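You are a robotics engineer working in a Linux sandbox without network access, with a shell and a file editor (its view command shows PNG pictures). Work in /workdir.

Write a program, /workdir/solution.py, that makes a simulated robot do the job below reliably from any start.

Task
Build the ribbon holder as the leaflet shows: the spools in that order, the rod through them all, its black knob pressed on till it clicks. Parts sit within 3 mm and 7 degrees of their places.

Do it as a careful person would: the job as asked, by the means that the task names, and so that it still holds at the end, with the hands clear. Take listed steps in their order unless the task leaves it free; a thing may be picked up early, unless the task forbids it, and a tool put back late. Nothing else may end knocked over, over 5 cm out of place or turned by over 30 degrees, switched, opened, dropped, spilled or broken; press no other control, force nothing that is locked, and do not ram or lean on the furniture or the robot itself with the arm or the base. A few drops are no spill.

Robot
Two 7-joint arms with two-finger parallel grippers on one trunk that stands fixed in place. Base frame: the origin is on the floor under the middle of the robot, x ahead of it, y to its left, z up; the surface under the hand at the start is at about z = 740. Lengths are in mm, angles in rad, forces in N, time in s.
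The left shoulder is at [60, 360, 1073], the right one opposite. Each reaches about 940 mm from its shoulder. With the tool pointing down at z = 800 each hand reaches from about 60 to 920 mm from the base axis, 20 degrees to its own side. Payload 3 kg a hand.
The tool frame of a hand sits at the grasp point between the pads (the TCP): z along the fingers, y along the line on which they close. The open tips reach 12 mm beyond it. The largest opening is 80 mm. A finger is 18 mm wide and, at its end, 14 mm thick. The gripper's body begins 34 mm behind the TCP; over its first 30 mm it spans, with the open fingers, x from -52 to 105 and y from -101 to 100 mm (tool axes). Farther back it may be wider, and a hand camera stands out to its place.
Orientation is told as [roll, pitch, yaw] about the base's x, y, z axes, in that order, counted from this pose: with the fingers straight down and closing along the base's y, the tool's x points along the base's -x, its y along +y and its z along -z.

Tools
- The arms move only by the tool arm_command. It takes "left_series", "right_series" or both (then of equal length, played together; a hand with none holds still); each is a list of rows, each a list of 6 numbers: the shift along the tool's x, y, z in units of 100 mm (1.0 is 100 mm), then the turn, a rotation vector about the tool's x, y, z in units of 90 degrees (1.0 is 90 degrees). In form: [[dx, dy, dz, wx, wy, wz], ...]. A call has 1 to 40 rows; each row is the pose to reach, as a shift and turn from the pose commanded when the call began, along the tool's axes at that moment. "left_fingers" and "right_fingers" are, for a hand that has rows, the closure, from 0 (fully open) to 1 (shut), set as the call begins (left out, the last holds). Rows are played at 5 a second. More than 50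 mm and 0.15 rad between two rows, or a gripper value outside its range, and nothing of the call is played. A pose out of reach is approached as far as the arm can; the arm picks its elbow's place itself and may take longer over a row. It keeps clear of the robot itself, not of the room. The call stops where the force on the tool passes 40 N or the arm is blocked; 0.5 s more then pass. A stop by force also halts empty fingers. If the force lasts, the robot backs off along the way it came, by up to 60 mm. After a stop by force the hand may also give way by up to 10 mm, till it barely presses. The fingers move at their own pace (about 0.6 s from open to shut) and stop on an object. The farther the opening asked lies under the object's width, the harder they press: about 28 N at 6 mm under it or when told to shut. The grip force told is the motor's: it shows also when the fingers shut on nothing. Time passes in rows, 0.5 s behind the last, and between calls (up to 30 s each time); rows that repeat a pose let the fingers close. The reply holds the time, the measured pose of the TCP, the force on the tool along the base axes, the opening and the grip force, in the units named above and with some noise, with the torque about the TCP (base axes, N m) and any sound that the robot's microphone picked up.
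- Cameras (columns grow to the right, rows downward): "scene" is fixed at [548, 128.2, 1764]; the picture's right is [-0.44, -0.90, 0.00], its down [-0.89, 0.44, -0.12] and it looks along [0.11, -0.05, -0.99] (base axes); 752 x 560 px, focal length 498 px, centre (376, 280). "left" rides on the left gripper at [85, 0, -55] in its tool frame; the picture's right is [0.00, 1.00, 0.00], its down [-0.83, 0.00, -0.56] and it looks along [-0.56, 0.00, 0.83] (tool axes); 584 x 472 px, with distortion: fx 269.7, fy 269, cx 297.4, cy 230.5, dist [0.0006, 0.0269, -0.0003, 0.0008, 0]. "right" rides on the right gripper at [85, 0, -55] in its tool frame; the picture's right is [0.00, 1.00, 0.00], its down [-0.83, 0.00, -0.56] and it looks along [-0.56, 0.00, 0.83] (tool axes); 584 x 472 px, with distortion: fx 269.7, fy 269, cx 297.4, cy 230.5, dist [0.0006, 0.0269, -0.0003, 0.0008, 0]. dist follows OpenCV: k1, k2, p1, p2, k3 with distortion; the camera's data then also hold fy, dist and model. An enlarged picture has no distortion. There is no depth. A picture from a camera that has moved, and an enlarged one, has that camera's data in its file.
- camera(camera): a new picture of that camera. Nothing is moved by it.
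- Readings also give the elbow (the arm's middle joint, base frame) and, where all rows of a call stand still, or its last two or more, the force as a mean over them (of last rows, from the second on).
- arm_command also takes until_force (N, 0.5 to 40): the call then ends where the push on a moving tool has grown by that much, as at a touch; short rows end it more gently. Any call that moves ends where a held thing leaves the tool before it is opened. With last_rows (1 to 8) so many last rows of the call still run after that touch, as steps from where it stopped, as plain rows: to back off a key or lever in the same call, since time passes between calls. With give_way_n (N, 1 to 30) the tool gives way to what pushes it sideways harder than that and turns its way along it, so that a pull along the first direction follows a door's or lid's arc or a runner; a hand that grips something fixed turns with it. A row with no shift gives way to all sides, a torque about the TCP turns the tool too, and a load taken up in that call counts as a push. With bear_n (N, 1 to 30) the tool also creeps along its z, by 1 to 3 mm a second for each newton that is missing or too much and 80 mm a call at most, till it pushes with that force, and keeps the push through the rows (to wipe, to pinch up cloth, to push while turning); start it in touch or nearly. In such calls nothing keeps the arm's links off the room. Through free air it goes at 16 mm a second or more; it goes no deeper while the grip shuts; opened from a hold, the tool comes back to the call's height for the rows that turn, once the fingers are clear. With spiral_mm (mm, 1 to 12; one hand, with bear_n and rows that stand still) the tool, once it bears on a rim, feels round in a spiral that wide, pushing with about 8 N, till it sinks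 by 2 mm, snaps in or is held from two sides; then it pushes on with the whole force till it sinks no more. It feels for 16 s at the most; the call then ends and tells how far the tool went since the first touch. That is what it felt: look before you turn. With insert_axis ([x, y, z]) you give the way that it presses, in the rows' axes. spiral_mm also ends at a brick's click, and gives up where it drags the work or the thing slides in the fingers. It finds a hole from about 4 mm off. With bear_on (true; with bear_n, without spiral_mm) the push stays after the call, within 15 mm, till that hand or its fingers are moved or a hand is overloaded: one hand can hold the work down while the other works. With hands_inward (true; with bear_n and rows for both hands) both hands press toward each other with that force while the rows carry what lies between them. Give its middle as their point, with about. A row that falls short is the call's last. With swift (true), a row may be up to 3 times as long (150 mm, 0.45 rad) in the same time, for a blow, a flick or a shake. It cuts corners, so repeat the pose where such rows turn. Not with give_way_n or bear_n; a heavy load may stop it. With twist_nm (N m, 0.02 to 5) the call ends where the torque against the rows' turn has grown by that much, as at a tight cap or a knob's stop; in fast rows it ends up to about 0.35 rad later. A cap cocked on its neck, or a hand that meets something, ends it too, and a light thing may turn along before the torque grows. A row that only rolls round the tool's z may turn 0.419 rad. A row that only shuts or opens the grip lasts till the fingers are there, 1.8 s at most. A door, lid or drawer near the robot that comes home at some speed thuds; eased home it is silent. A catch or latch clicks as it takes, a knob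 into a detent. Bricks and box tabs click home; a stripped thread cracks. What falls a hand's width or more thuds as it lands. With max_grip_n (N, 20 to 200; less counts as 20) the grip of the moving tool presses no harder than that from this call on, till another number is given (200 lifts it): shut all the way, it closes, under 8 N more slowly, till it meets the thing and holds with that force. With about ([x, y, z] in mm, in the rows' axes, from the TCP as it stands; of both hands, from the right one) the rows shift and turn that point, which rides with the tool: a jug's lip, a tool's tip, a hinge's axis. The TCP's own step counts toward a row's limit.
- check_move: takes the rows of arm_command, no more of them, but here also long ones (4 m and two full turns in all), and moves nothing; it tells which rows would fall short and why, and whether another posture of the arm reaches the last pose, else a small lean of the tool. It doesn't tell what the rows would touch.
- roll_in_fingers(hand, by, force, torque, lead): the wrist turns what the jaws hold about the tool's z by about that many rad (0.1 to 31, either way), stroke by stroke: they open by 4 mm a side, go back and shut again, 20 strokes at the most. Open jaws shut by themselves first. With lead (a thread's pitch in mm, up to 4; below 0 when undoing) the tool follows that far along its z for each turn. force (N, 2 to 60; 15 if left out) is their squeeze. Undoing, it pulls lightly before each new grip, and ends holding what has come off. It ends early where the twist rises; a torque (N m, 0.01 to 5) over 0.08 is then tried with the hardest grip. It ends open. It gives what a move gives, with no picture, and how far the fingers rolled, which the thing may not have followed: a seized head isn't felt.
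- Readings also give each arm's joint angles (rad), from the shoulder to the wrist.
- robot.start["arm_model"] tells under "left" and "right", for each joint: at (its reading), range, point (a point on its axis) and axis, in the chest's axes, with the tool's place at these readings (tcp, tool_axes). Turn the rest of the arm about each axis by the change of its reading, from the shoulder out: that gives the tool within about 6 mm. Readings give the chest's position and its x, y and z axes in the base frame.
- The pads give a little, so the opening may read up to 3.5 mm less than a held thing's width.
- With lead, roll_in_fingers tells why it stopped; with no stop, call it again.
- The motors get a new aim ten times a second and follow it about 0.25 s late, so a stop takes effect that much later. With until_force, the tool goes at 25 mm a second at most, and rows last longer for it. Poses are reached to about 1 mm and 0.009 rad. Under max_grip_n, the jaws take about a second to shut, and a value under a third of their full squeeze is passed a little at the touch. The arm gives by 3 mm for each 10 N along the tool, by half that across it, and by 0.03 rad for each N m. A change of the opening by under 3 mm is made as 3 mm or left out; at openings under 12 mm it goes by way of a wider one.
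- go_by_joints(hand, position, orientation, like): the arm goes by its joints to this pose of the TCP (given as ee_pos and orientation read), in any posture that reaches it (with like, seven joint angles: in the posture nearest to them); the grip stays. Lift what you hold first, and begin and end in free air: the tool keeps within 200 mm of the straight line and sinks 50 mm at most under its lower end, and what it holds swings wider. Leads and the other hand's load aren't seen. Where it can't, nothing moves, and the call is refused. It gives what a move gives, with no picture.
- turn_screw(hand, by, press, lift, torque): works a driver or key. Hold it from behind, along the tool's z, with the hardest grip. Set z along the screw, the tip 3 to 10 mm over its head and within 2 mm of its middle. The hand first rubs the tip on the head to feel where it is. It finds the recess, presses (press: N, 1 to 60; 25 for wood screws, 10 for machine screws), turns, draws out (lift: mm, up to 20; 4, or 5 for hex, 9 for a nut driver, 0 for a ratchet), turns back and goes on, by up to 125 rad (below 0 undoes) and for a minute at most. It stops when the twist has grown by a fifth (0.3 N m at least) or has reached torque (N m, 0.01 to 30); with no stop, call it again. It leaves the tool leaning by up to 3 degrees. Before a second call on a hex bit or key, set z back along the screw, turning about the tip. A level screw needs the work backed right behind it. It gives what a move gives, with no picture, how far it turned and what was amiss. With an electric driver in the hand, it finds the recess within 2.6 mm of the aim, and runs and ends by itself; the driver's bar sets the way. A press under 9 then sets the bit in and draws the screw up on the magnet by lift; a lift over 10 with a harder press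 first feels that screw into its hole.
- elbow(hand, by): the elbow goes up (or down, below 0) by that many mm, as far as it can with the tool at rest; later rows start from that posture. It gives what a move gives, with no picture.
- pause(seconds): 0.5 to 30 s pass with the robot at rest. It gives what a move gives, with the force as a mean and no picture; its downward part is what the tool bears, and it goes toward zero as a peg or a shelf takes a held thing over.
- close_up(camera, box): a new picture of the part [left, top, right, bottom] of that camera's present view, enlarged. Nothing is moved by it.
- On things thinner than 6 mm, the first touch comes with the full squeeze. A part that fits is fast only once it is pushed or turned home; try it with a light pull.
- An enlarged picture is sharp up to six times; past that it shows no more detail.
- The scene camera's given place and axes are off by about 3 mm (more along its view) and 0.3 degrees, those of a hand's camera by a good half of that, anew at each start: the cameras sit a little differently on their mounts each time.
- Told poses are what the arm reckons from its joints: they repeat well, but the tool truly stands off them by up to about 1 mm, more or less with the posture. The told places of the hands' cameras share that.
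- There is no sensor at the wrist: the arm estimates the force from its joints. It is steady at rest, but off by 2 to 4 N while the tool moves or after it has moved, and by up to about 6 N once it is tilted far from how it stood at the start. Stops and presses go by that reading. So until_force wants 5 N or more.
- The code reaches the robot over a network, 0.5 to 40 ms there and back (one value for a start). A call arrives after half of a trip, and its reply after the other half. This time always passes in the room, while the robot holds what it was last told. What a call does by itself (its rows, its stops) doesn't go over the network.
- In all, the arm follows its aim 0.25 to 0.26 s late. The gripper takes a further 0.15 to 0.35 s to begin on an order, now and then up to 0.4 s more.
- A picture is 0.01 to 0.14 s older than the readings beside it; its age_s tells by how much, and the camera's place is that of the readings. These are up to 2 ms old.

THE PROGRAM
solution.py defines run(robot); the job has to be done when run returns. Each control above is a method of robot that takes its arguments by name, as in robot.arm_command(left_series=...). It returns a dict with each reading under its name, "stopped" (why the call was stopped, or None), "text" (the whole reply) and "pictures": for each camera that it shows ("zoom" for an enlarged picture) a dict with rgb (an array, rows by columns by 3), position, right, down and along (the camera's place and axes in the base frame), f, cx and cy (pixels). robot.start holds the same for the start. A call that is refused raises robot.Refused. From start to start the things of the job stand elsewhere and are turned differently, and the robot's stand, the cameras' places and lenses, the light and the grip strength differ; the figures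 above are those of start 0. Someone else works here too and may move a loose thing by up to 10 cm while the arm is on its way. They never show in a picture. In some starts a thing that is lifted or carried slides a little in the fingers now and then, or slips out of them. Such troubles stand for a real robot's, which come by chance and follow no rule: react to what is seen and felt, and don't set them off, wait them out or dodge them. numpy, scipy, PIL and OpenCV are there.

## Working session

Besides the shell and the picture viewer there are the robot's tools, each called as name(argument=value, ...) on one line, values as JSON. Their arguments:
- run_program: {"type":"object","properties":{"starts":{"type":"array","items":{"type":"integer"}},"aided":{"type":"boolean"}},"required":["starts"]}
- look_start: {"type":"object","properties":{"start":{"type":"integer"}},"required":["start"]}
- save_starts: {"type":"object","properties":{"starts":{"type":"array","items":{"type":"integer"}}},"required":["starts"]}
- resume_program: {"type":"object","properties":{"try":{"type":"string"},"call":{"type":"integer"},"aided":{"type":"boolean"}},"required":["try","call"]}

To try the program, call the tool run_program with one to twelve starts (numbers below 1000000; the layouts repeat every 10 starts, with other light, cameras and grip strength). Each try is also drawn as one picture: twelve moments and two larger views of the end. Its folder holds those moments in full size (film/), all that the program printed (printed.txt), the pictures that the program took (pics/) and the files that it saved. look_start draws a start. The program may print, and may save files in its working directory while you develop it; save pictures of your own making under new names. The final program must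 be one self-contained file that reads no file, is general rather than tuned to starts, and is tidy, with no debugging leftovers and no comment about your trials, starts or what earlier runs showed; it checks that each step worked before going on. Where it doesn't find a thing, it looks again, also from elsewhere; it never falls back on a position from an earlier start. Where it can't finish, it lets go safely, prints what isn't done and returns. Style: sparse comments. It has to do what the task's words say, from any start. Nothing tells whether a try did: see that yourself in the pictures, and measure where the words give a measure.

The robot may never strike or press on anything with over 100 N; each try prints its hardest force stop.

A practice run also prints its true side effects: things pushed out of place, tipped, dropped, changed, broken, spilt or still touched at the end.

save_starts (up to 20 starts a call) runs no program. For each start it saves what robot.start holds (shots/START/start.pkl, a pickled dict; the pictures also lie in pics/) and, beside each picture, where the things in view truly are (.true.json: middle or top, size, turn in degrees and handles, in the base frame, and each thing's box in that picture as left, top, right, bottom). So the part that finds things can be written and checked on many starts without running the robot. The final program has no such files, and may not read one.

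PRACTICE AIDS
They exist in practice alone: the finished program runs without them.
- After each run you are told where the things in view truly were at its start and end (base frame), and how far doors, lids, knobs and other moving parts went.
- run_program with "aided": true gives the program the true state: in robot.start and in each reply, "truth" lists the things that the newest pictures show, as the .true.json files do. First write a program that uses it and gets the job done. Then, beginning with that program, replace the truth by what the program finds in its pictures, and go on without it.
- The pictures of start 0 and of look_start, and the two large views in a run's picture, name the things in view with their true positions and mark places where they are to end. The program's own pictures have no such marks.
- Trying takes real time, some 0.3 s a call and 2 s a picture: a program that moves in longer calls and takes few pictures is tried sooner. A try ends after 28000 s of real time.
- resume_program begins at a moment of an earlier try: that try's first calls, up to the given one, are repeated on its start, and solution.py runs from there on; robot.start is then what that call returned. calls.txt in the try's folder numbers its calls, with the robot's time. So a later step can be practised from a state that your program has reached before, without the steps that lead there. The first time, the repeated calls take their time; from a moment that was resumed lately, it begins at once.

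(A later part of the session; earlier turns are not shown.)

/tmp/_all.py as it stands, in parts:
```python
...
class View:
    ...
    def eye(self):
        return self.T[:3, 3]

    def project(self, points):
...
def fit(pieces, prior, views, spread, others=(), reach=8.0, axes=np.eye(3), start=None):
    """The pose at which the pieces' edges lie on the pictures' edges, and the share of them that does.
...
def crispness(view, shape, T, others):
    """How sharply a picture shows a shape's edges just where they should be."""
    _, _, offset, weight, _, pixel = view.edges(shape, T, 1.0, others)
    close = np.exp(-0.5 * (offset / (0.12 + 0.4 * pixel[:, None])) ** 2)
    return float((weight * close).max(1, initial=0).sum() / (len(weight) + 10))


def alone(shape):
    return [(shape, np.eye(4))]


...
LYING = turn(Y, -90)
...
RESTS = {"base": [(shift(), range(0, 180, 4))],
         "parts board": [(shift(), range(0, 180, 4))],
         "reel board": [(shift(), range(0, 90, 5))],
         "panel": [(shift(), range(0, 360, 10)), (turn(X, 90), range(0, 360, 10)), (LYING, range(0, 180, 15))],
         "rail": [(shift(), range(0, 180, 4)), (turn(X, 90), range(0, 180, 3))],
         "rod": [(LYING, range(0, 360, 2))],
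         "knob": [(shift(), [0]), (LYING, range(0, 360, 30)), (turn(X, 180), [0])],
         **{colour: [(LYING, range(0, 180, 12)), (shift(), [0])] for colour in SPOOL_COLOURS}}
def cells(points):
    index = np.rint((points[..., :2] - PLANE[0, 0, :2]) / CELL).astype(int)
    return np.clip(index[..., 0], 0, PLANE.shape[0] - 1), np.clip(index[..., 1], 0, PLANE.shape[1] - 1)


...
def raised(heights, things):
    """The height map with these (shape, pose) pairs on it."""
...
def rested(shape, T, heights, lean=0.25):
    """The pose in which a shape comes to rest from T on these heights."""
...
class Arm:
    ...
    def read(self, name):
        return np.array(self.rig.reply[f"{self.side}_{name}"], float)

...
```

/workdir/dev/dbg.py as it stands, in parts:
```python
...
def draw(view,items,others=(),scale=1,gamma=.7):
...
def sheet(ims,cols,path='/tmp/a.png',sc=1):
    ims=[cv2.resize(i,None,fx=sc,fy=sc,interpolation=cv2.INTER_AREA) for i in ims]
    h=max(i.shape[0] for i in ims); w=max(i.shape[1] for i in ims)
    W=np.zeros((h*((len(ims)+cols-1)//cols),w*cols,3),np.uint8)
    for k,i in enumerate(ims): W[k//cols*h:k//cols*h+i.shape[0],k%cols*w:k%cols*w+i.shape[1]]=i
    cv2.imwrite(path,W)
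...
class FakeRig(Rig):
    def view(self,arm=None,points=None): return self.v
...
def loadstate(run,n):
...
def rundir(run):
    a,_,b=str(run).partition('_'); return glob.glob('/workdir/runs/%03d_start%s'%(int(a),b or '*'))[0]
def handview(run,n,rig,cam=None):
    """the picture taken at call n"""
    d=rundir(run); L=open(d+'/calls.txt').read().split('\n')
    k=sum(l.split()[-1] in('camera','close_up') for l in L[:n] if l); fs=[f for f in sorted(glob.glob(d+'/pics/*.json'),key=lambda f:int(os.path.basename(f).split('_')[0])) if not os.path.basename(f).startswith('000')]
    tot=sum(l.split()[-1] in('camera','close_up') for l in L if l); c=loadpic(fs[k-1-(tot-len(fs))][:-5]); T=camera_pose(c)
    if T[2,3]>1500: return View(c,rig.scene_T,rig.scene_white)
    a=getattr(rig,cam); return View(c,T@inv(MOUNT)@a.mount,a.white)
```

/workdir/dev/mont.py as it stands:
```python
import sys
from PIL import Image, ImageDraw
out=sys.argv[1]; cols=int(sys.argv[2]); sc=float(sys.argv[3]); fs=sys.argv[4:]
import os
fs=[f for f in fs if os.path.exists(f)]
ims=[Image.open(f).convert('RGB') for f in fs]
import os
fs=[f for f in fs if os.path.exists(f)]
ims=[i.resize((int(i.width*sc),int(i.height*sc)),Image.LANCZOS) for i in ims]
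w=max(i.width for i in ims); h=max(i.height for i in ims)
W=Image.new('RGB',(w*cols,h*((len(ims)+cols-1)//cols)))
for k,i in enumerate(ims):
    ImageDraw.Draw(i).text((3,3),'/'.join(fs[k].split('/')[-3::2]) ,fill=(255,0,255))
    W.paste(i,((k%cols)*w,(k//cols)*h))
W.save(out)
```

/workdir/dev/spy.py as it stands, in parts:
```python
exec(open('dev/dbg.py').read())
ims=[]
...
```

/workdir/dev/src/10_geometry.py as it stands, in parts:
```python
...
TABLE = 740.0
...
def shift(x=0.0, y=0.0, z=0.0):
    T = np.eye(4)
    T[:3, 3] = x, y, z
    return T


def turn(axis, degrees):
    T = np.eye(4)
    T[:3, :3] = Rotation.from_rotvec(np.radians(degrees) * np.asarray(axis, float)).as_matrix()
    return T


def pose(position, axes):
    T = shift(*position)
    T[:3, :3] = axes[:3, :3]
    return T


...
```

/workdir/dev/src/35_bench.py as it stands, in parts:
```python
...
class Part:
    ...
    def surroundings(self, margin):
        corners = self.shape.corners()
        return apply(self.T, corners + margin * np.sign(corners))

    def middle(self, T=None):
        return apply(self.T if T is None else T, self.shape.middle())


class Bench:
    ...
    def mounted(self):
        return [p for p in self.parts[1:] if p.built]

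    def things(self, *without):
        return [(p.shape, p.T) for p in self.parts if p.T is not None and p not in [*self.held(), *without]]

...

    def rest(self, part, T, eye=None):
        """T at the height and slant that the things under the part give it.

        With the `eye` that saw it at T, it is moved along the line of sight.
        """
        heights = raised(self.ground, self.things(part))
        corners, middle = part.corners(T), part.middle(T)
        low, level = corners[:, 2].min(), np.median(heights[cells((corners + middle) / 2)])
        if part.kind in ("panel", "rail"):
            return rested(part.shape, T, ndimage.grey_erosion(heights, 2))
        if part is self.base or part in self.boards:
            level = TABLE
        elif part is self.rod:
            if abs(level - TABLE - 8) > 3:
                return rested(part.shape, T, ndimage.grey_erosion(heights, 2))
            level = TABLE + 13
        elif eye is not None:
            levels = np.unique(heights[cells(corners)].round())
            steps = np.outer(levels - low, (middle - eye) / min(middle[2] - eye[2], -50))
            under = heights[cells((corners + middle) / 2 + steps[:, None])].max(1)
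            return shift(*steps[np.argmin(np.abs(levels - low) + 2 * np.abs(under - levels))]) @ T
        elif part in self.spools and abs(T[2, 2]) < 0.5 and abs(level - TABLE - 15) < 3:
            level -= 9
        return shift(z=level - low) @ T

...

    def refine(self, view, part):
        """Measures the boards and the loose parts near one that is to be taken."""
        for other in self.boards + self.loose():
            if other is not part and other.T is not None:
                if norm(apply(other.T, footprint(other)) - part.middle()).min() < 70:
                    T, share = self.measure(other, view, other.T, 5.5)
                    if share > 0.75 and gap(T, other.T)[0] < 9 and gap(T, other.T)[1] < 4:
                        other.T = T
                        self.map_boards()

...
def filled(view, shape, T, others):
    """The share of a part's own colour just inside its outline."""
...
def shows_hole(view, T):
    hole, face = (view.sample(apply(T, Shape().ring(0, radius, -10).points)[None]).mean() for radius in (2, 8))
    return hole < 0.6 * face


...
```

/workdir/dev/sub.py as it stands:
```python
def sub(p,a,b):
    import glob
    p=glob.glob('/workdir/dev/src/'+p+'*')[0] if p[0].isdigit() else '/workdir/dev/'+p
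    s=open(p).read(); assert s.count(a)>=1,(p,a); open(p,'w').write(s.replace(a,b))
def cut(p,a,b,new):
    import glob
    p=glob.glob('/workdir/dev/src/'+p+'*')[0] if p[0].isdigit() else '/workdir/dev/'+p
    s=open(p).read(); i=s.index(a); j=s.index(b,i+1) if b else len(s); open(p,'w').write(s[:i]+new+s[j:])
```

View /tmp/a.png

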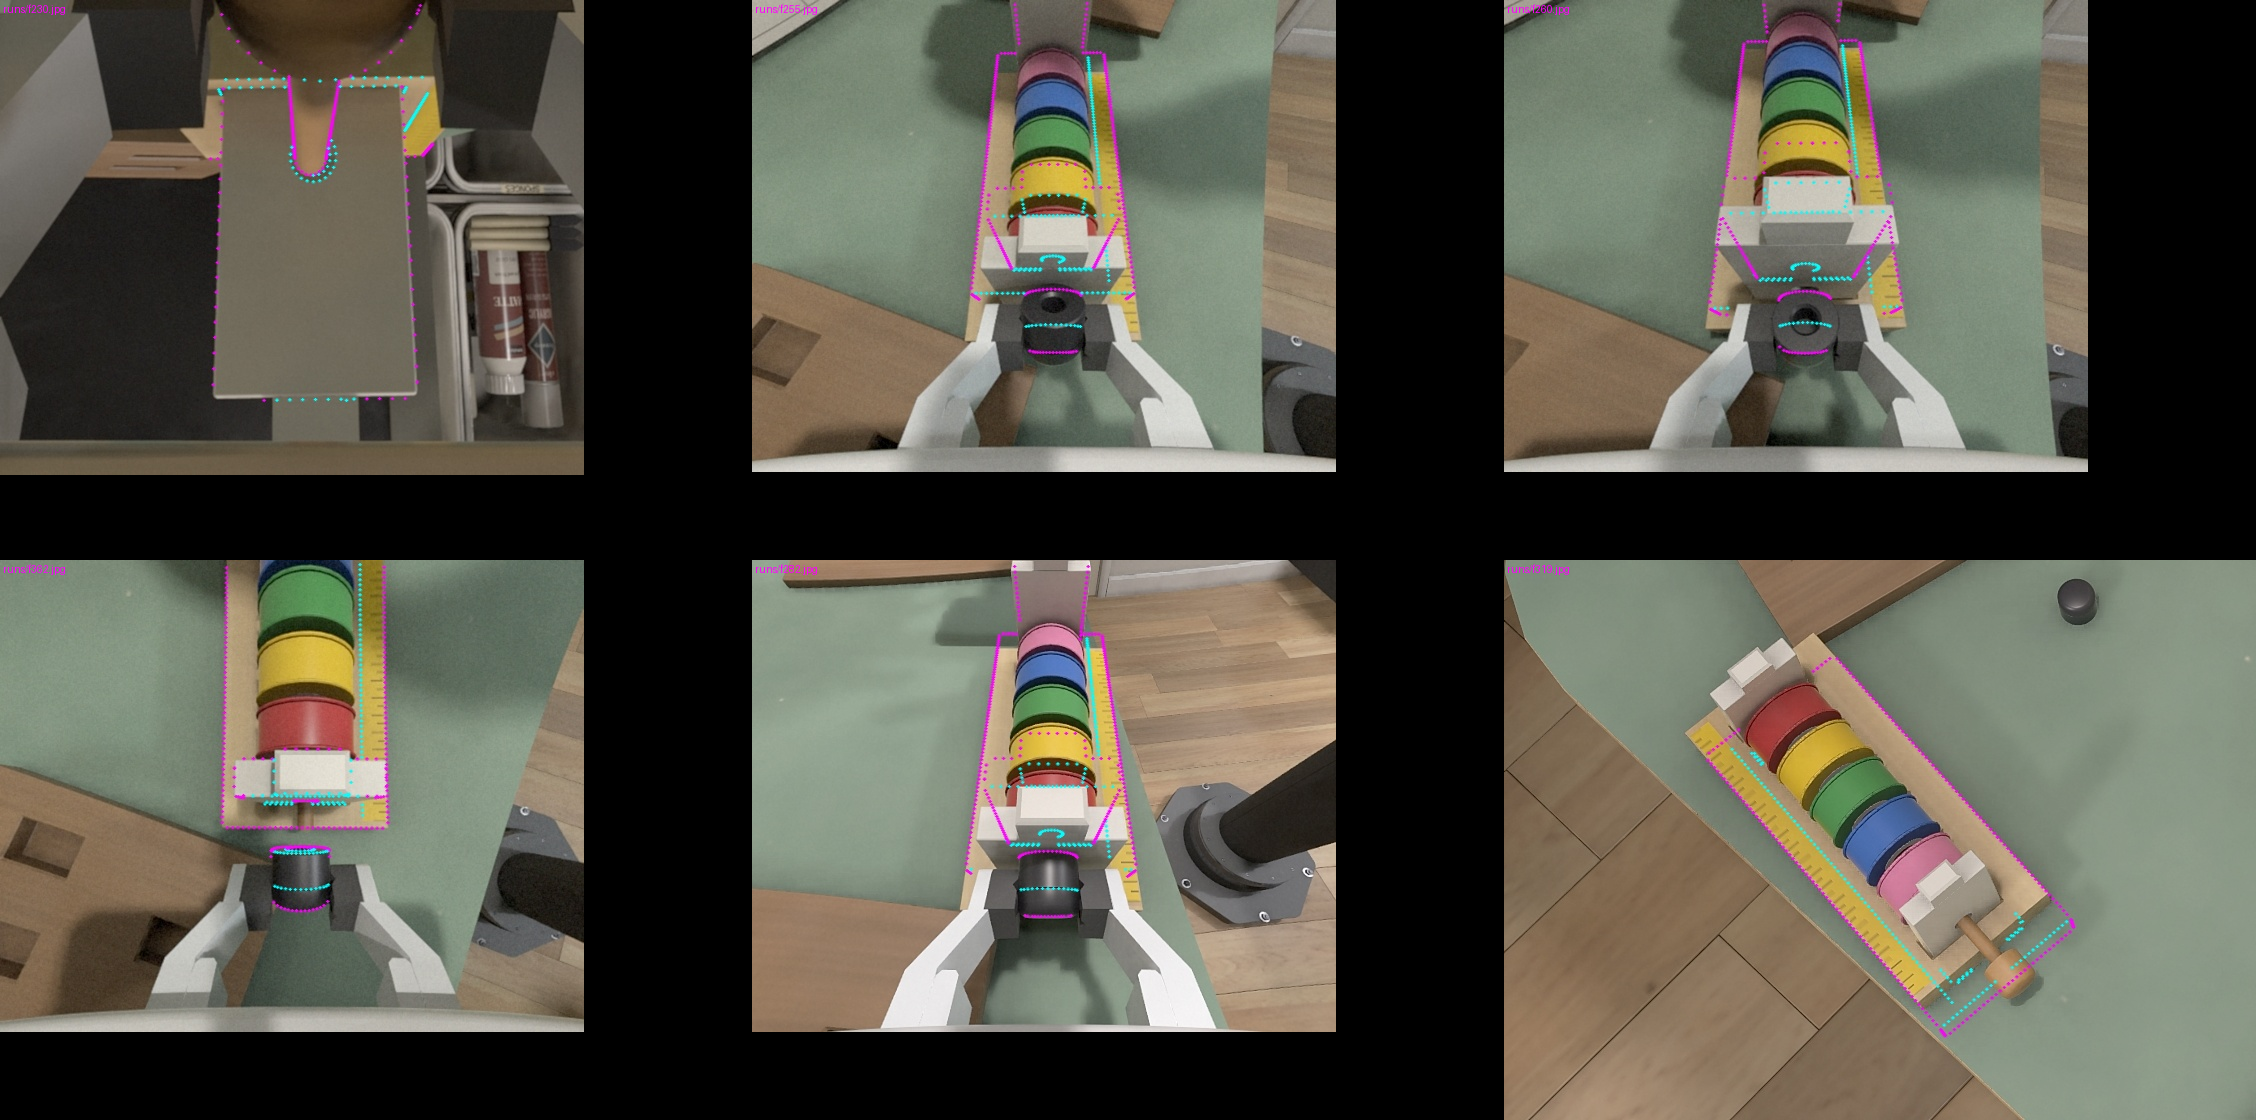

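```bash
cd /workdir; f(){ awk -v a=$2 -v b=$3 '$1>=a && $1<=b' runs/032_start$1/log.txt | grep -v "noreach\|^ *File\|^  *[a-z~^]" | sed 's/  */ /g' | cut -c1-135; }; echo 115; f 115 245 330; echo 111; f 111 296 340; echo 119;  f 119 75 135
```

```text
115
247 base 0.91 [630. -17.4 749.8] moved [-0.1 0.2 -1.2] [ 0. -0. 0.1]
247 check pink True 0.93 [630.1 -75.5 776.5] moved [-0. -0.1 -0.2] [0.7 0. 0. ]
247 == thread_rod wall 625
253 look rod 0.93 [ 672.4 -379.2 764. ] moved [ 0. 0.8 -0. ] [0. 0. 0.2]
255 feel right free short [ 0.2 -0.5 -0.5] F [0.6 0. 1.7]
257 picked rod right c3.1 [ 671.6 -381. 770.7] y0.2 t-22.0 -> [ 630.2 -116.8 783.7] y90.4 t-22.1 w20.7
260 grip 0.90 [ 631.2 -331.1 800.8] moved [ 0.2 -0.5 -0.3] [-1.5 0. 0.6]
260 base 0.80 [635.1 -20.3 751.1] moved [ 5. -2.9 0.1] [-0. 0. -3.3]
262 grip 0.97 [ 617.3 -328.1 777.9] moved [-0. 0.4 -0.2] [ 1.5 -0.1 -0.2]
262 base 0.87 [637.3 -19.8 750.5] moved [ 2.2 0.5 -0.5] [-0. -0. -1.4]
266 grip 0.97 [ 613. -315.7 777.5] moved [-0. 1. -0.1] [ 0. -0. -0.]
266 base 0.90 [638.2 -21.6 750.9] moved [ 0.9 -1.8 -0.1] [-0. -0. -0.6]
270 feel right free short [-1.4 -0. 0.5] F [ 0.9 -0.5 -0.4]
274 feel right free short [0.2 0.3 0.1] F [ 2.2 -0.2 -0.1]
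274 == press_knob wall 702
281 look knob 0.86 [ 646.2 -194.9 757.3] moved [ 0.5 1.3 -0.8] [-0. -0. -0.]
283 feel left free short [ 0.6 0.3 -0.4] F [ 1.5 -3.6 0.1]
285 picked knob left c5.0 [ 644.3 -196. 764.7] y30.1 t-31.9 -> [647.9 85.9 780.1] y84.8 t58.1 w20.7
287 STOP stopped in row 21 (left hand): the force on the tool passed its limit at 50 N (the reading
287 TROUBLE in press_knob the left arm stopped on its way: stopped in row 21 (left hand): the force on the tool passed its limit at 50 
287 == clear_hands wall 740
289 put_away left
293 grip 0.85 [614.1 324.3 779.5] moved [ 0.1 -0. -0.2] [ 0. -0.8 0. ]
295 feel left hit short [-0.3 -0.5 10.2] F [-1.3 0.7 2.3]
299 look knob 0.55 [607.9 325.1 752.4] moved [-5.8 1.7 -3.8] [ 2.2 100.4 -0.9]
300 find knob [614.8 325. 749.6] [ 0. -0. 1.]
301 look knob 0.88 [614.9 325. 749.6] moved [ 0. -0. -0.] [-0. 0. 0.]
307 base 0.58 [636.3 -21.9 750.7] moved [-1.9 -0.4 -0.3] [-0. -0.1 3.6]
307 == press_knob wall 805
312 look knob 0.89 [615.4 323.3 750.3] moved [ 0.5 -1.7 0.7] [-0. -0. -0.]
314 feel left free short [ 0.7 0.6 -0.3] F [1. 1.5 2. ]
316 picked knob left c4.6 [614.5 326.6 758.7] y-74.7 t-32.2 -> [639.2 86.9 781.1] y88.6 t57.8 w21.1
322 feel right hit short [ -0.8 -28.9 -0.4] F [ 2.5 -1. 0.5]
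323 grip 0.93 [639.7 102.7 807.5] moved [-0.1 0.4 -0.2] [ 0.3 -0. -0. ]
323 base 0.56 [641.2 -18.5 750.2] moved [ 4.9 3.4 -0.8] [ 0. -0. -3.7]
325 feel left free short [ 0.1 -0.5 0.3] F [-0.1 6.8 3. ]
328 grip 0.74 [652. 102.4 780.5] moved [ 0.5 2.4 -1.1] [ 7.9 -0.7 0. ]
328 base 0.95 [647.7 -15. 750.1] moved [ 6.4 3.6 -0.9] [-0. 0.1 -1.1]
329 STOP stopped in row 2 (left hand): the force on the tool passed its limit at 57 N (the readings
329 TROUBLE in press_knob the left arm stopped on its way: stopped in row 2 (left hand): the force on the tool passed its limit at 57 N
329 == clear_hands wall 885
111
299 look knob 0.08 [ 636.2 -271.3 751. ] moved [1.7 6.9 1. ] [127.3 -0.1 127.3]
300 find knob False False
300 search knob
304 find knob [ 724.4 -262.3 750. ] [ 0. 0. -1.]
304 TROUBLE in pick there is no way to take the knob
304 == clear_hands wall 835
306 base 0.94 [ 629.8 -107.4 748. ] moved [ 1.7 2.8 -3. ] [-0. -0. -0.2]
306 == press_knob wall 840
306 restage knob 
306 drag knob
310 look knob 0.93 [ 724.5 -262.8 749.6] moved [ 0.1 -0.5 -0.4] [180. 0.1 0.1]
310 restage knob 
315 look knob 0.85 [ 722.6 -261.6 747.4] moved [-1.9 1.2 -2.2] [ 8.7 15.8 -0.6]
317 feel right free short [0.7 0. 0.3] F [ 0.6 -0.8 0.8]
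319 picked knob right c0.5 [ 724.1 -262.4 754.7] y149.5 t1.9 -> [615.4 223.7 757.5] y-150.0 t19.9 w21.2
322 grip 0.92 [616.1 225. 779.4] moved [-0.3 -0.1 0.1] [ 6.4 -11.1 0. ]
324 feel right free short [-0. 1. 2.] F [-1.2 -0.5 4.6]
328 look knob 0.71 [602.5 215.1 721.9] moved [-13.4 -9.8 -26.1] [ 1.5 18. 148.5]
329 find knob [615.3 224.4 747.9] [0.3 0.2 0.9]
330 look knob 0.67 [599.6 213.3 713.3] moved [-15.7 -11.1 -34.6] [-120.1 -33.7 -101.6]
331 find knob [619.1 226.7 749.3] [-0. -0. -1.]
331 restage knob 
331 drag knob
335 STOP stopped in row 7 (right hand): the force on the tool passed its limit at 40 N (the reading
335 feel right hit short [ 0.1 -0.5 7.6] F [ 0. -1.5 0.5]
336 STOP stopped in row 3 (right hand): the force on the tool passed its limit at 40 N (the reading
336 stroke [591.8 209.7 754.8] y-158.2 t20.5 [611.1 217.7 754.8] y-158.2 t20.5 end [-20.5 -7.3 -0.3] [-0.1 0.1 -0.2]
340 look knob 0.93 [618. 226.1 749.6] moved [-4.7 3.2 36.3] [105.3 15.4 127.7]
119
 75 look panel 0.89 [ 917.1 -214.3 745.6] moved [ 0.1 0.1 -0.1] [ 0. -0. -0.2]
 75 restage second panel 
 75 drag second panel
 79 STOP stopped in row 7 (right hand): the arm was blocked (forearm on something outside); the com
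 79 feel right hit short [ 6.6 0.5 27.7] F [-0.5 0.4 1.6]
 82 look panel 0.89 [ 916.9 -214.2 745.7] moved [-0.2 0.1 0. ] [-0. 0. -0.]
 82 restage second panel 
 82 drag second panel
 86 STOP stopped in row 7 (right hand): the arm was blocked (forearm on something outside); the com
 86 feel right hit short [ 7.2 -0. 28.3] F [-0.6 -0.5 1.3]
 89 look panel 0.89 [ 917.3 -214.4 746. ] moved [ 0.4 -0.1 0.3] [-0. -0. -0.1]
 89 restage second panel 
 89 drag second panel
 93 STOP stopped in row 7 (right hand): the arm was blocked (forearm on something outside); the com
 93 feel right hit short [ 6.4 0.8 27.3] F [-0.1 -0.1 2. ]
 97 look panel 0.89 [ 917.1 -214.6 745.6] moved [-0.2 -0.2 -0.4] [-0. 0. 0.2]
 97 restage second panel 
 97 drag second panel
101 STOP stopped in row 7 (right hand): the arm was blocked (forearm on something outside); the com
101 feel right hit short [ 6.6 1.4 27.2] F [ 0.1 -0.3 0.5]
104 look panel 0.91 [ 917.1 -214.4 745.9] moved [0.1 0.2 0.3] [-0. -0. -0.2]
104 restage second panel 
104 drag second panel
108 STOP stopped in row 7 (right hand): the arm was blocked (forearm on something outside); the com
108 feel right hit short [ 6.5 0.9 27.7] F [0. 0.7 1.8]
112 look panel 0.90 [ 917. -214.5 745.6] moved [-0.1 -0.1 -0.3] [0. 0. 0.1]
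112 TROUBLE in pick there is no way to take the second panel
112 == clear_hands wall 382
118 base 0.89 [ 630.2 -120.4 751.6] moved [-0.1 -1.2 0.6] [0. 0. 0.]
119 CRASH Traceback (most recent call last):
119 == lower second panel wall 403
119 restage second panel 
119 drag second panel
124 STOP stopped in row 6 (right hand): the arm was blocked (forearm on something outside); the com
124 feel right hit short [ 5.9 0.5 28. ] F [-0.6 0.8 1.1]
128 look panel 0.88 [ 917. -214.5 745.7] moved [0. 0. 0.1] [ 0. -0. -0.1]
128 restage second panel 
128 drag second panel
132 STOP stopped in row 7 (right hand): the arm was blocked (forearm on something outside); the com
132 feel right hit short [ 7.6 0.7 27.8] F [-0.8 -0.8 2. ]
135 look panel 0.90 [ 917. -214.4 745.6] moved [ 0. 0. -0.1] [-0. 0. 0.1]
135 restage second panel 
135 drag second panel
```

```bash
cd /workdir; python3 dev/mont.py /tmp/a.png 3 .8 runs/032_start115/f{247,260,281,307,323,328}.jpg; sed -n 283,290p runs/032_start115/calls.txt; ls runs/032_start115 | grep -v "^f[0-9]\|^st"; ls runs/032_start115/film | head -20
```

```text
283 402.1 s arm_command
284 403.2 s arm_command
285 404.2 s arm_command
286 404.3 s check_move
287 409.1 s arm_command
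288 409.8 s arm_command
289 410.8 s arm_command
290 411.0 s check_move
calls.txt
film
film.png
log.txt
pics
printed.txt
solution.py
00_0s.png
01_36s.png
02_58s.png
03_93s.png
04_141s.png
05_202s.png
06_255s.png
07_353s.png
08_492s.png
09_615s.png
10_650s.png
11_750s.png
```

View /tmp/a.png

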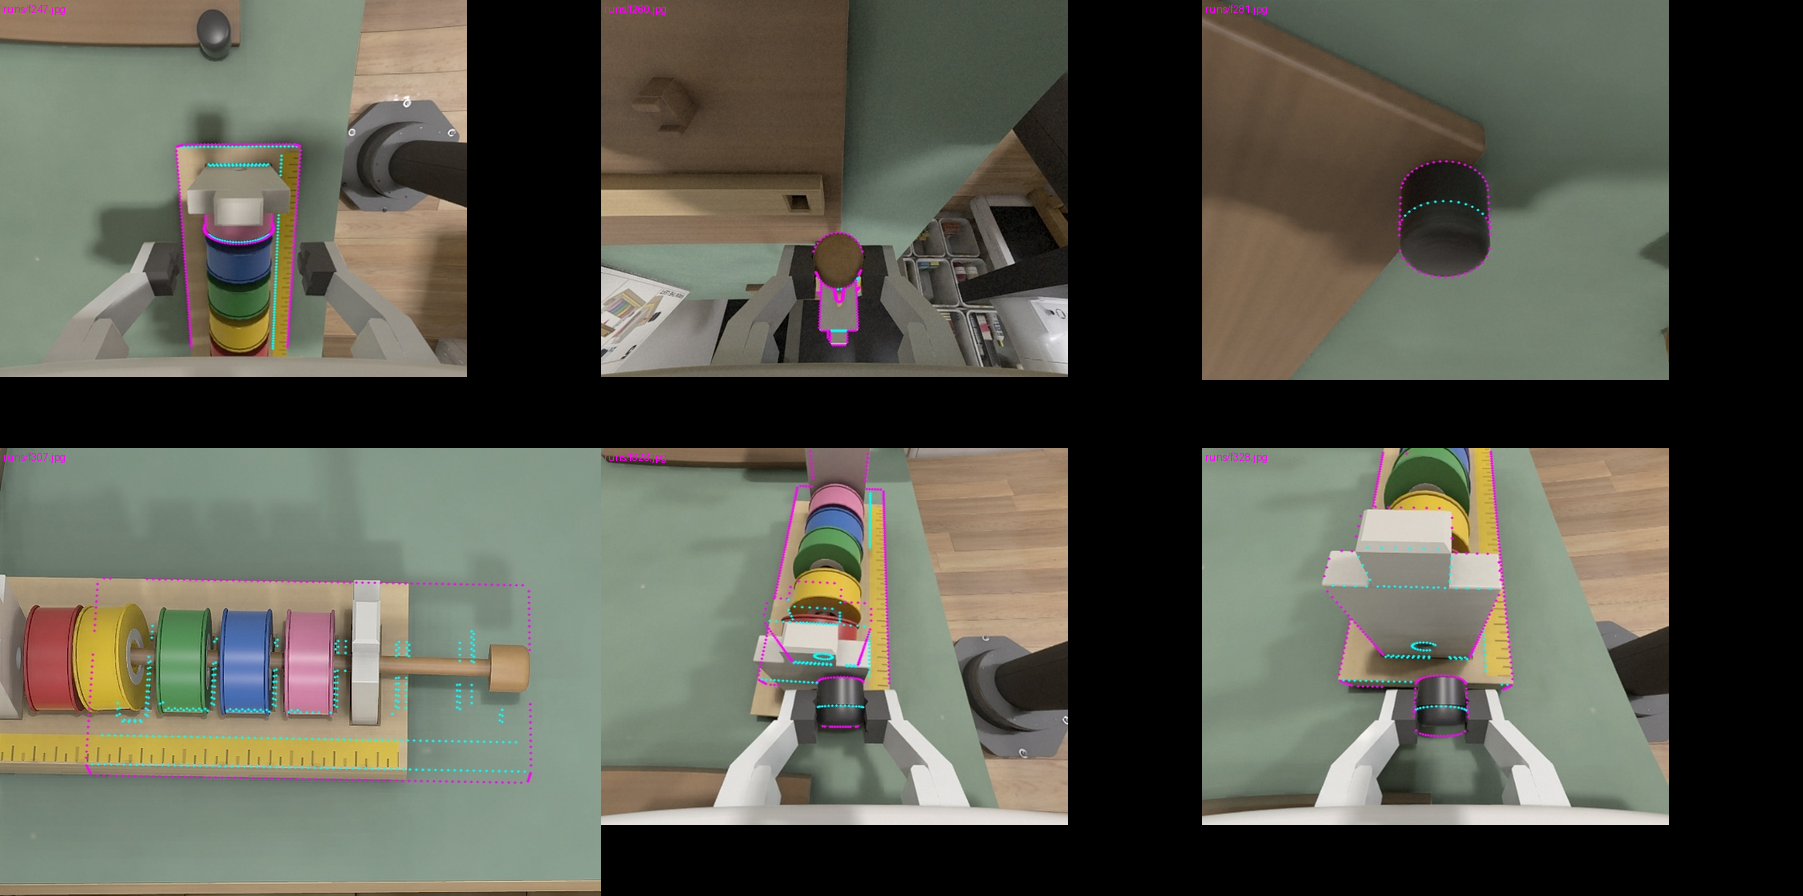

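```bash
cd /workdir; f(){ awk -v a=$2 -v b=$3 '$1>=a && $1<=b' runs/032_start$1/log.txt | grep -v "noreach\|^ *File\|^  *[a-z~^]\|base 0.[89]\|clear_hands" | sed 's/  */ /g' | cut -c1-125; }; echo 117; f 117 395 455; echo 118; f 118 36 54; f 118 405 432;  python3 dev/mont.py /tmp/a.png 4 .7 runs/032_start111/f{328,330}.jpg $(ls runs/032_start117/f4[01]*.jpg | head -3) $(ls runs/032_start118/f4[12]*.jpg | head -3)
```

```text
117
397 look knob 0.84 [ 809.5 -307.4 745.9] moved [ 0.1 -0.2 0.3] [-1.2 0.4 0. ]
397 restage knob 
397 drag knob
401 feel right hit short [-0.2 0.8 16.5] F [ 0.7 -0.1 -1.2]
405 look knob 0.85 [ 812.8 -308.4 755.9] moved [ 3.2 -1. 10. ] [ 3.4 6.4 -0.1]
405 restage knob 
410 look knob 0.71 [ 799. -299.9 731.2] moved [-13.8 8.5 -24.7] [113.3 -41.5 95.7]
411 find knob False False
411 TROUBLE in pick there is no way to take the knob
416 search knob
418 find knob [ 815.7 -308.8 760.3] [-0. -0. 1.]
418 == press_knob wall 1143
418 restage knob 
423 look knob 0.61 [ 824.4 -319.8 748.5] moved [ 8.7 -11. -11.8] [11. 9.4 -0.1]
424 find knob False False
424 TROUBLE in pick there is no way to take the knob
429 == press_knob wall 1212
429 restage knob 
429 drag knob
433 feel right hit short [-0.1 -0.8 19.5] F [ 0. -1. -0.7]
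437 look knob 0.48 [ 810.7 -309.8 750.5] moved [-13.7 10. 2.1] [ 81.5 -65.1 76.5]
438 find knob [ 811.7 -307. 755.3] [ 0.2 -0.2 0.9]
439 look knob 0.81 [ 806.4 -303.8 740. ] moved [ -5.4 3.2 -15.2] [-2.7 -7.8 0.2]
439 restage knob 
439 drag knob
443 feel right hit short [-0. 0.5 21. ] F [-0.2 -0.4 -0.9]
447 look knob 0.83 [ 810.8 -307.4 748.7] moved [ 4.5 -3.6 8.7] [-7. 3.7 -0. ]
447 restage knob 
452 look knob 0.73 [ 790.2 -301.9 724.3] moved [-20.6 5.6 -24.4] [143.9 -17.2 91.5]
452 find knob False False
452 TROUBLE in pick there is no way to take the knob
118
 38 look panel 0.90 [ 773. -188.5 745.4] moved [ 0.5 -0.5 0.6] [ 0.2 0.3 -0.1]
 44 feel right free short [-0.3 -0.5 -0.3] F [-1.3 0.6 1. ]
 46 picked base right c1.3 [808.7 -98.7 764.8] y82.5 t-11.8 -> [628.9 -60. 765.2] y-0.2 t-11.8 w34.6
 49 grip 0.79 [621. -59.6 782.6] moved [-8.7 0.2 1.5] [-0.1 8.4 -0.2]
 51 feel right hit short [ 0.3 -0.2 11.2] F [ 0.2 0. -0.8]
 54 TROUBLE in lay_base the base did not come to lie at its place
417 look knob 0.72 [ 698.6 -483.6 731.3] moved [ -3.6 14.5 -18.7] [ 6. -2.6 -0. ]
417 find knob False False
417 TROUBLE in pick there is no way to take the knob
422 search knob
424 find knob [ 702.2 -498. 750. ] [0. 0. 1.]
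424 == press_knob wall 921
424 restage knob 
429 look knob 0.73 [ 712.6 -505.5 732. ] moved [ 10.4 -7.4 -18. ] [-9.7 -8.9 -0.2]
429 find knob False False
429 TROUBLE in pick there is no way to take the knob
```

View /tmp/a.png

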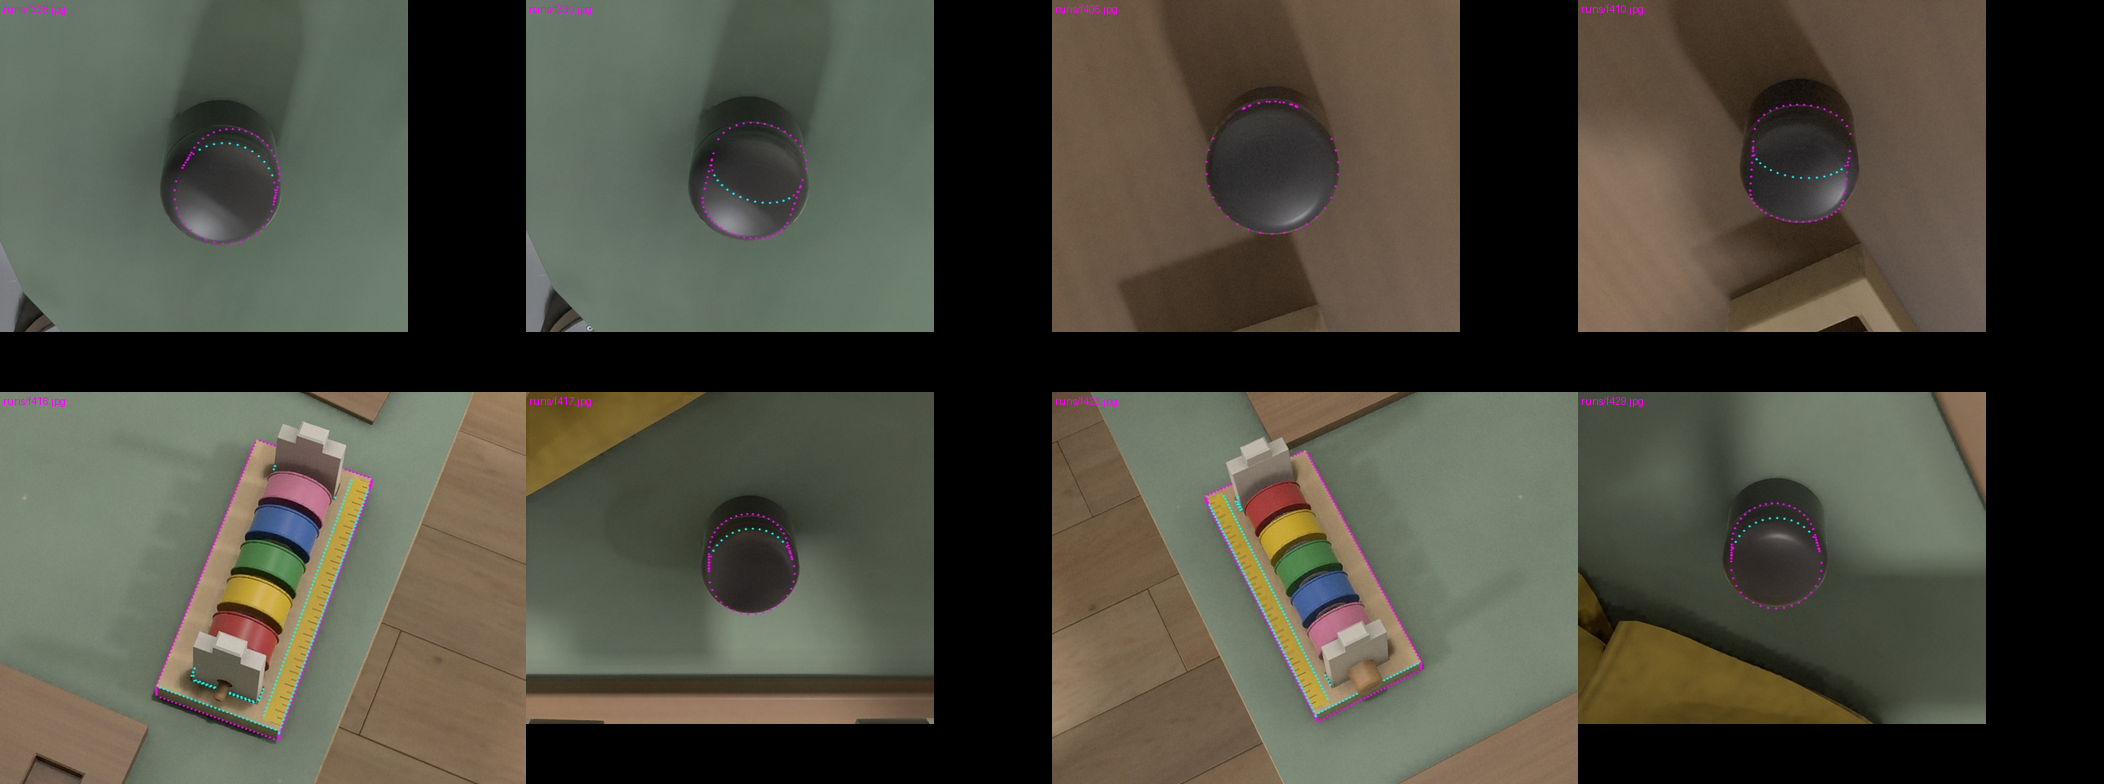

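```bash
cd /workdir; python3 - <<'E'
exec(open('dev/sub.py').read())
cut('35','    def rest(self','    def refine(','''    def rest(self, part, T):
        """T at the height and slant that the things under the part give it."""
        heights = raised(self.ground, self.things(part))
        corners = part.corners(T)
        level = np.median(heights[cells((corners + part.middle(T)) / 2)])
        if part.kind in ("panel", "rail") or part is self.rod and abs(level - TABLE - 8) > 3:
            return rested(part.shape, T, ndimage.grey_erosion(heights, 2))
        if part is self.base or part in self.boards:
            level = TABLE
        elif part is self.rod:
            level = TABLE + 13
        elif part in self.spools and abs(T[2, 2]) < 0.5 and abs(level - TABLE - 15) < 3:
            level -= 9
        return shift(z=level - corners[:, 2].min()) @ T

    def measure(self, part, view, prior, reach=8.0):
        """Fits a part that lies loose; gives its pose and how well the picture bears that out."""
        others = [] if part in self.boards else self.things(part)
        if part is self.base:
            others = self.things(part, *self.mounted()) + [(p.shape, prior @ p.place) for p in self.mounted()]
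        near = view.eye[2] < 1400

        def fitted(T, depth, slant, span):
            T, share = fit(alone(part.shape), T, [view], np.array([8, 8, depth, slant, slant, 12]), others, span)
            return T, share * min(1.0, filled(view, part.shape, T, others) / 0.6)

        T = self.rest(part, prior)
        slant = 3.0 if near and np.abs(T[2, :3]).max() < 0.9995 else 0.2
        T, share = fitted(self.rest(part, fitted(T, 1, slant, reach)[0]), 1, slant, 4)
        best = T if near else self.rest(part, T), share
        if share < 0.8 and part not in self.boards + [self.knob]:
            for start in (T, prior):
                T, share = fitted(start, 12 if near else 2, 15, reach)
                if part.corners(T)[:, 2].min() > TABLE - 4:
                    best = max(best, (T, share - 0.1), key=lambda b: b[1])
        return best

    def examine(self, part, view):
        """Like `measure`, but weighs the poses that a rod or a knob is easily taken for."""
        if part is self.rod:
            poses = [part.T @ shift(z=d) for d in range(-30, 31, 10)] + [part.T @ shift(z=193) @ turn(X, 180)]
            return max((self.measure(part, view, T) for T in poses), key=lambda b: b[1])
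        return self.examine_knob(view) if part is self.knob else self.measure(part, view, part.T, 11)

    def examine_knob(self, view):
        """Tries each attitude on each surface near by, and takes the one whose edges are sharpest."""
        knob, found = self.knob, []
        others, ray = self.things(knob), knob.T[:3, 3] - view.eye
        heights = raised(self.ground, others)
        levels, counts = np.unique(heights[cells(knob.surroundings(3))].round(), return_counts=True)
        attitudes = [turn(Z, yaw) @ rest for rest, yaws in RESTS["knob"] for yaw in yaws] + [turn(X, 180)]
        for level in levels[np.argsort(-counts)[:2]]:
            for T in attitudes:
                T = pose(view.eye + ray * (level - knob.corners(T)[:, 2].min() - view.eye[2]) / ray[2], T)
                for reach in (8, 2):
                    T, share = fit(alone(knob.shape), T, [view], np.array([8, 8, 0.02, 0.02, 0.02, 15]), others, reach)
                under = heights[cells((knob.corners(T) + T[:3, 3]) / 2)].max()
                score = crispness(view, knob.shape, T, others) + 0.3 * share - 0.15 * (abs(under - level) > 3)
                if T[2, 2] < -0.9:
                    score += 0.2 if shows_hole(view, T) else -0.2
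                found.append((score + 0.05 * (T[2, 2] > 0.9), T, share))
        _, T, share = max(found, key=lambda f: f[0])
        self.dbg = found
        return T, share * min(1.0, filled(view, knob.shape, T, others) / 0.6)

''')
sub('25','"knob": [(shift(), [0]), (LYING, range(0, 360, 30)), (turn(X, 180), [0])],','"knob": [(shift(), [0]), (LYING, range(0, 360, 30))],')
E
cat > /tmp/k.py <<'E'
exec(open('dev/dbg.py').read())
import re
cases=[('28_103',256,263,'left',(645,-290,758)),('28_103',282,293,'right',(645,-290,758)),('28_103',627,619,'left',(657,276,750)),('28_103',627,639,'left',(648,275,750)),('28_101',337,401,'left',(610,117,750))]
for s in (110,111,112,114,115,116,117,118):
    run='32_%d'%s; L=open(rundir(run)+'/log.txt').read().split('\n'); sts=sorted(int(f[-7:-4]) for f in glob.glob(rundir(run)+'/st*.pkl')); c=0
    for i,l in enumerate(L):
        m=re.match(r' *(\d+) +look knob (\S+) \[(.*?)\] moved \[(.*?)\]',l)
        if m and c<7:
            c+=1; n=int(m[1]); p=np.array(m[3].split(),float)-np.array(m[4].split(),float)
            side=next((w for x in L[i:] for w in x.split() if w in('left','right')),'left')
            cases.append((run,max(k for k in sts if k<=n),n,side,p))
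ims=[]
for run,st,n,cam,p in cases:
    B,b,rig=loadstate(run,st)
    try: v=handview(run,n,rig,cam)
    except Exception as e: continue
    if v.f<400 or v.eye[2]>1400: continue
    k=b.knob; k.T=shift(*p)
    t=time.time(); T,s=b.examine(k,v)
    up=max(f[0] for f in b.dbg if f[1][2,2]>.9); ly=max(f[0] for f in b.dbg if abs(f[1][2,2])<.5); dn=max(f[0] for f in b.dbg if f[1][2,2]<-.9)
    print(run,n,'%d %d %d  z%.0f s%.2f | up %.2f ly %.2f dn %.2f'%(*T[:3,3],T[2,2],s,up,ly,dn))
    im=draw(v,[(k.shape,T)],gamma=.5); c=v.project(T[:3,3]).astype(int); im=np.pad(im,((150,150),(150,150),(0,0)))[max(c[1],0):max(c[1],0)+300,max(c[0],0):max(c[0],0)+300].copy()
    cv2.putText(im,run[3:]+' %d'%n,(5,25),0,.9,(0,0,255),2); ims.append(im)
sheet(ims,9,sc=.65)
E
python3 /tmp/k.py
```

```text
28_103 263 643 -291 759  z1 s0.75 | up 0.52 ly 0.41 dn 0.12
28_103 293 644 -292 760  z1 s0.81 | up 0.55 ly 0.36 dn 0.28
28_103 619 649 283 767  z-1 s0.71 | up 0.69 ly 0.43 dn 0.76
28_103 639 652 278 766  z-1 s0.77 | up 0.53 ly 0.38 dn 0.86
28_101 401 608 118 750  z0 s0.88 | up 0.37 ly 0.69 dn 0.06
32_110 260 897 98 749  z1 s0.89 | up 0.63 ly 0.44 dn 0.19
32_111 299 628 -270 751  z-0 s0.00 | up 0.13 ly 0.13 dn -0.12
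32_111 310 725 -263 749  z1 s0.92 | up 0.57 ly 0.36 dn 0.24
32_111 315 725 -263 749  z1 s0.94 | up 0.63 ly 0.35 dn 0.18
32_111 328 619 225 749  z1 s0.91 | up 0.55 ly 0.36 dn 0.11
32_111 330 619 225 749  z1 s0.88 | up 0.55 ly 0.36 dn 0.13
32_111 340 618 224 749  z1 s0.91 | up 0.61 ly 0.35 dn 0.30
32_111 348 618 225 750  z1 s0.69 | up 0.55 ly 0.40 dn 0.18
32_112 260 635 -325 757  z1 s0.61 | up 0.44 ly 0.37 dn 0.21
32_112 273 638 -334 761  z1 s0.65 | up 0.46 ly 0.38 dn 0.13
32_112 286 627 -194 749  z1 s0.42 | up 0.27 ly 0.25 dn -0.06
32_112 288 618 -183 750  z1 s0.94 | up 0.71 ly 0.35 dn 0.41
32_112 295 616 -181 749  z1 s0.79 | up 0.52 ly 0.45 dn 0.23
32_114 235 895 -98 749  z1 s0.93 | up 0.66 ly 0.33 dn 0.20
32_114 240 896 -97 749  z1 s0.86 | up 0.52 ly 0.32 dn 0.17
32_114 259 798 -62 749  z1 s0.76 | up 0.42 ly 0.30 dn 0.17
32_114 272 796 -63 749  z1 s0.91 | up 0.72 ly 0.46 dn 0.21
32_114 309 777 77 749  z1 s0.95 | up 0.75 ly 0.51 dn 0.26
32_114 311 777 77 749  z1 s0.96 | up 0.77 ly 0.54 dn 0.31
32_114 324 777 78 749  z1 s0.96 | up 0.79 ly 0.51 dn 0.28
32_115 281 646 -195 756  z1 s0.86 | up 0.67 ly 0.41 dn 0.23
32_115 299 601 324 749  z1 s0.51 | up 0.39 ly 0.30 dn 0.04
32_115 301 614 324 749  z1 s0.88 | up 0.60 ly 0.40 dn 0.18
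32_115 312 615 322 750  z1 s0.88 | up 0.68 ly 0.40 dn 0.20
32_115 342 608 324 750  z1 s0.91 | up 0.66 ly 0.52 dn 0.21
32_115 357 609 322 750  z1 s0.88 | up 0.67 ly 0.41 dn 0.19
32_115 386 615 206 750  z1 s0.90 | up 0.65 ly 0.52 dn 0.22
32_116 245 662 -203 749  z1 s0.88 | up 0.63 ly 0.46 dn 0.27
32_116 283 620 114 750  z0 s0.93 | up 0.48 ly 0.71 dn 0.07
32_116 300 621 114 750  z0 s0.94 | up 0.45 ly 0.64 dn 0.20
32_116 337 617 111 750  z0 s0.97 | up 0.44 ly 0.75 dn 0.58
32_116 351 617 112 750  z0 s0.92 | up 0.42 ly 0.61 dn 0.20
32_117 357 809 -307 756  z1 s0.69 | up 0.50 ly 0.36 dn 0.23
32_117 365 810 -307 756  z1 s0.73 | up 0.50 ly 0.33 dn 0.22
32_117 373 810 -307 756  z1 s0.71 | up 0.52 ly 0.34 dn 0.23
32_117 381 811 -307 756  z1 s0.73 | up 0.50 ly 0.35 dn 0.23
32_117 389 810 -307 756  z1 s0.70 | up 0.47 ly 0.34 dn 0.22
32_117 397 811 -307 756  z1 s0.73 | up 0.50 ly 0.34 dn 0.20
32_117 405 811 -307 756  z1 s0.74 | up 0.52 ly 0.36 dn 0.22
32_118 417 698 -492 749  z1 s0.60 | up 0.38 ly 0.35 dn 0.14
32_118 429 704 -501 749  z1 s0.61 | up 0.41 ly 0.33 dn 0.14
32_118 442 721 -513 749  z1 s0.00 | up 0.12 ly 0.10 dn -0.13
32_118 444 698 -497 749  z1 s0.82 | up 0.51 ly 0.35 dn 0.19
32_118 452 698 -497 749  z1 s0.81 | up 0.47 ly 0.32 dn 0.10
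32_118 546 698 -497 749  z1 s0.80 | up 0.51 ly 0.31 dn 0.19
32_118 559 698 -497 749  z1 s0.80 | up 0.49 ly 0.29 dn 0.15
```

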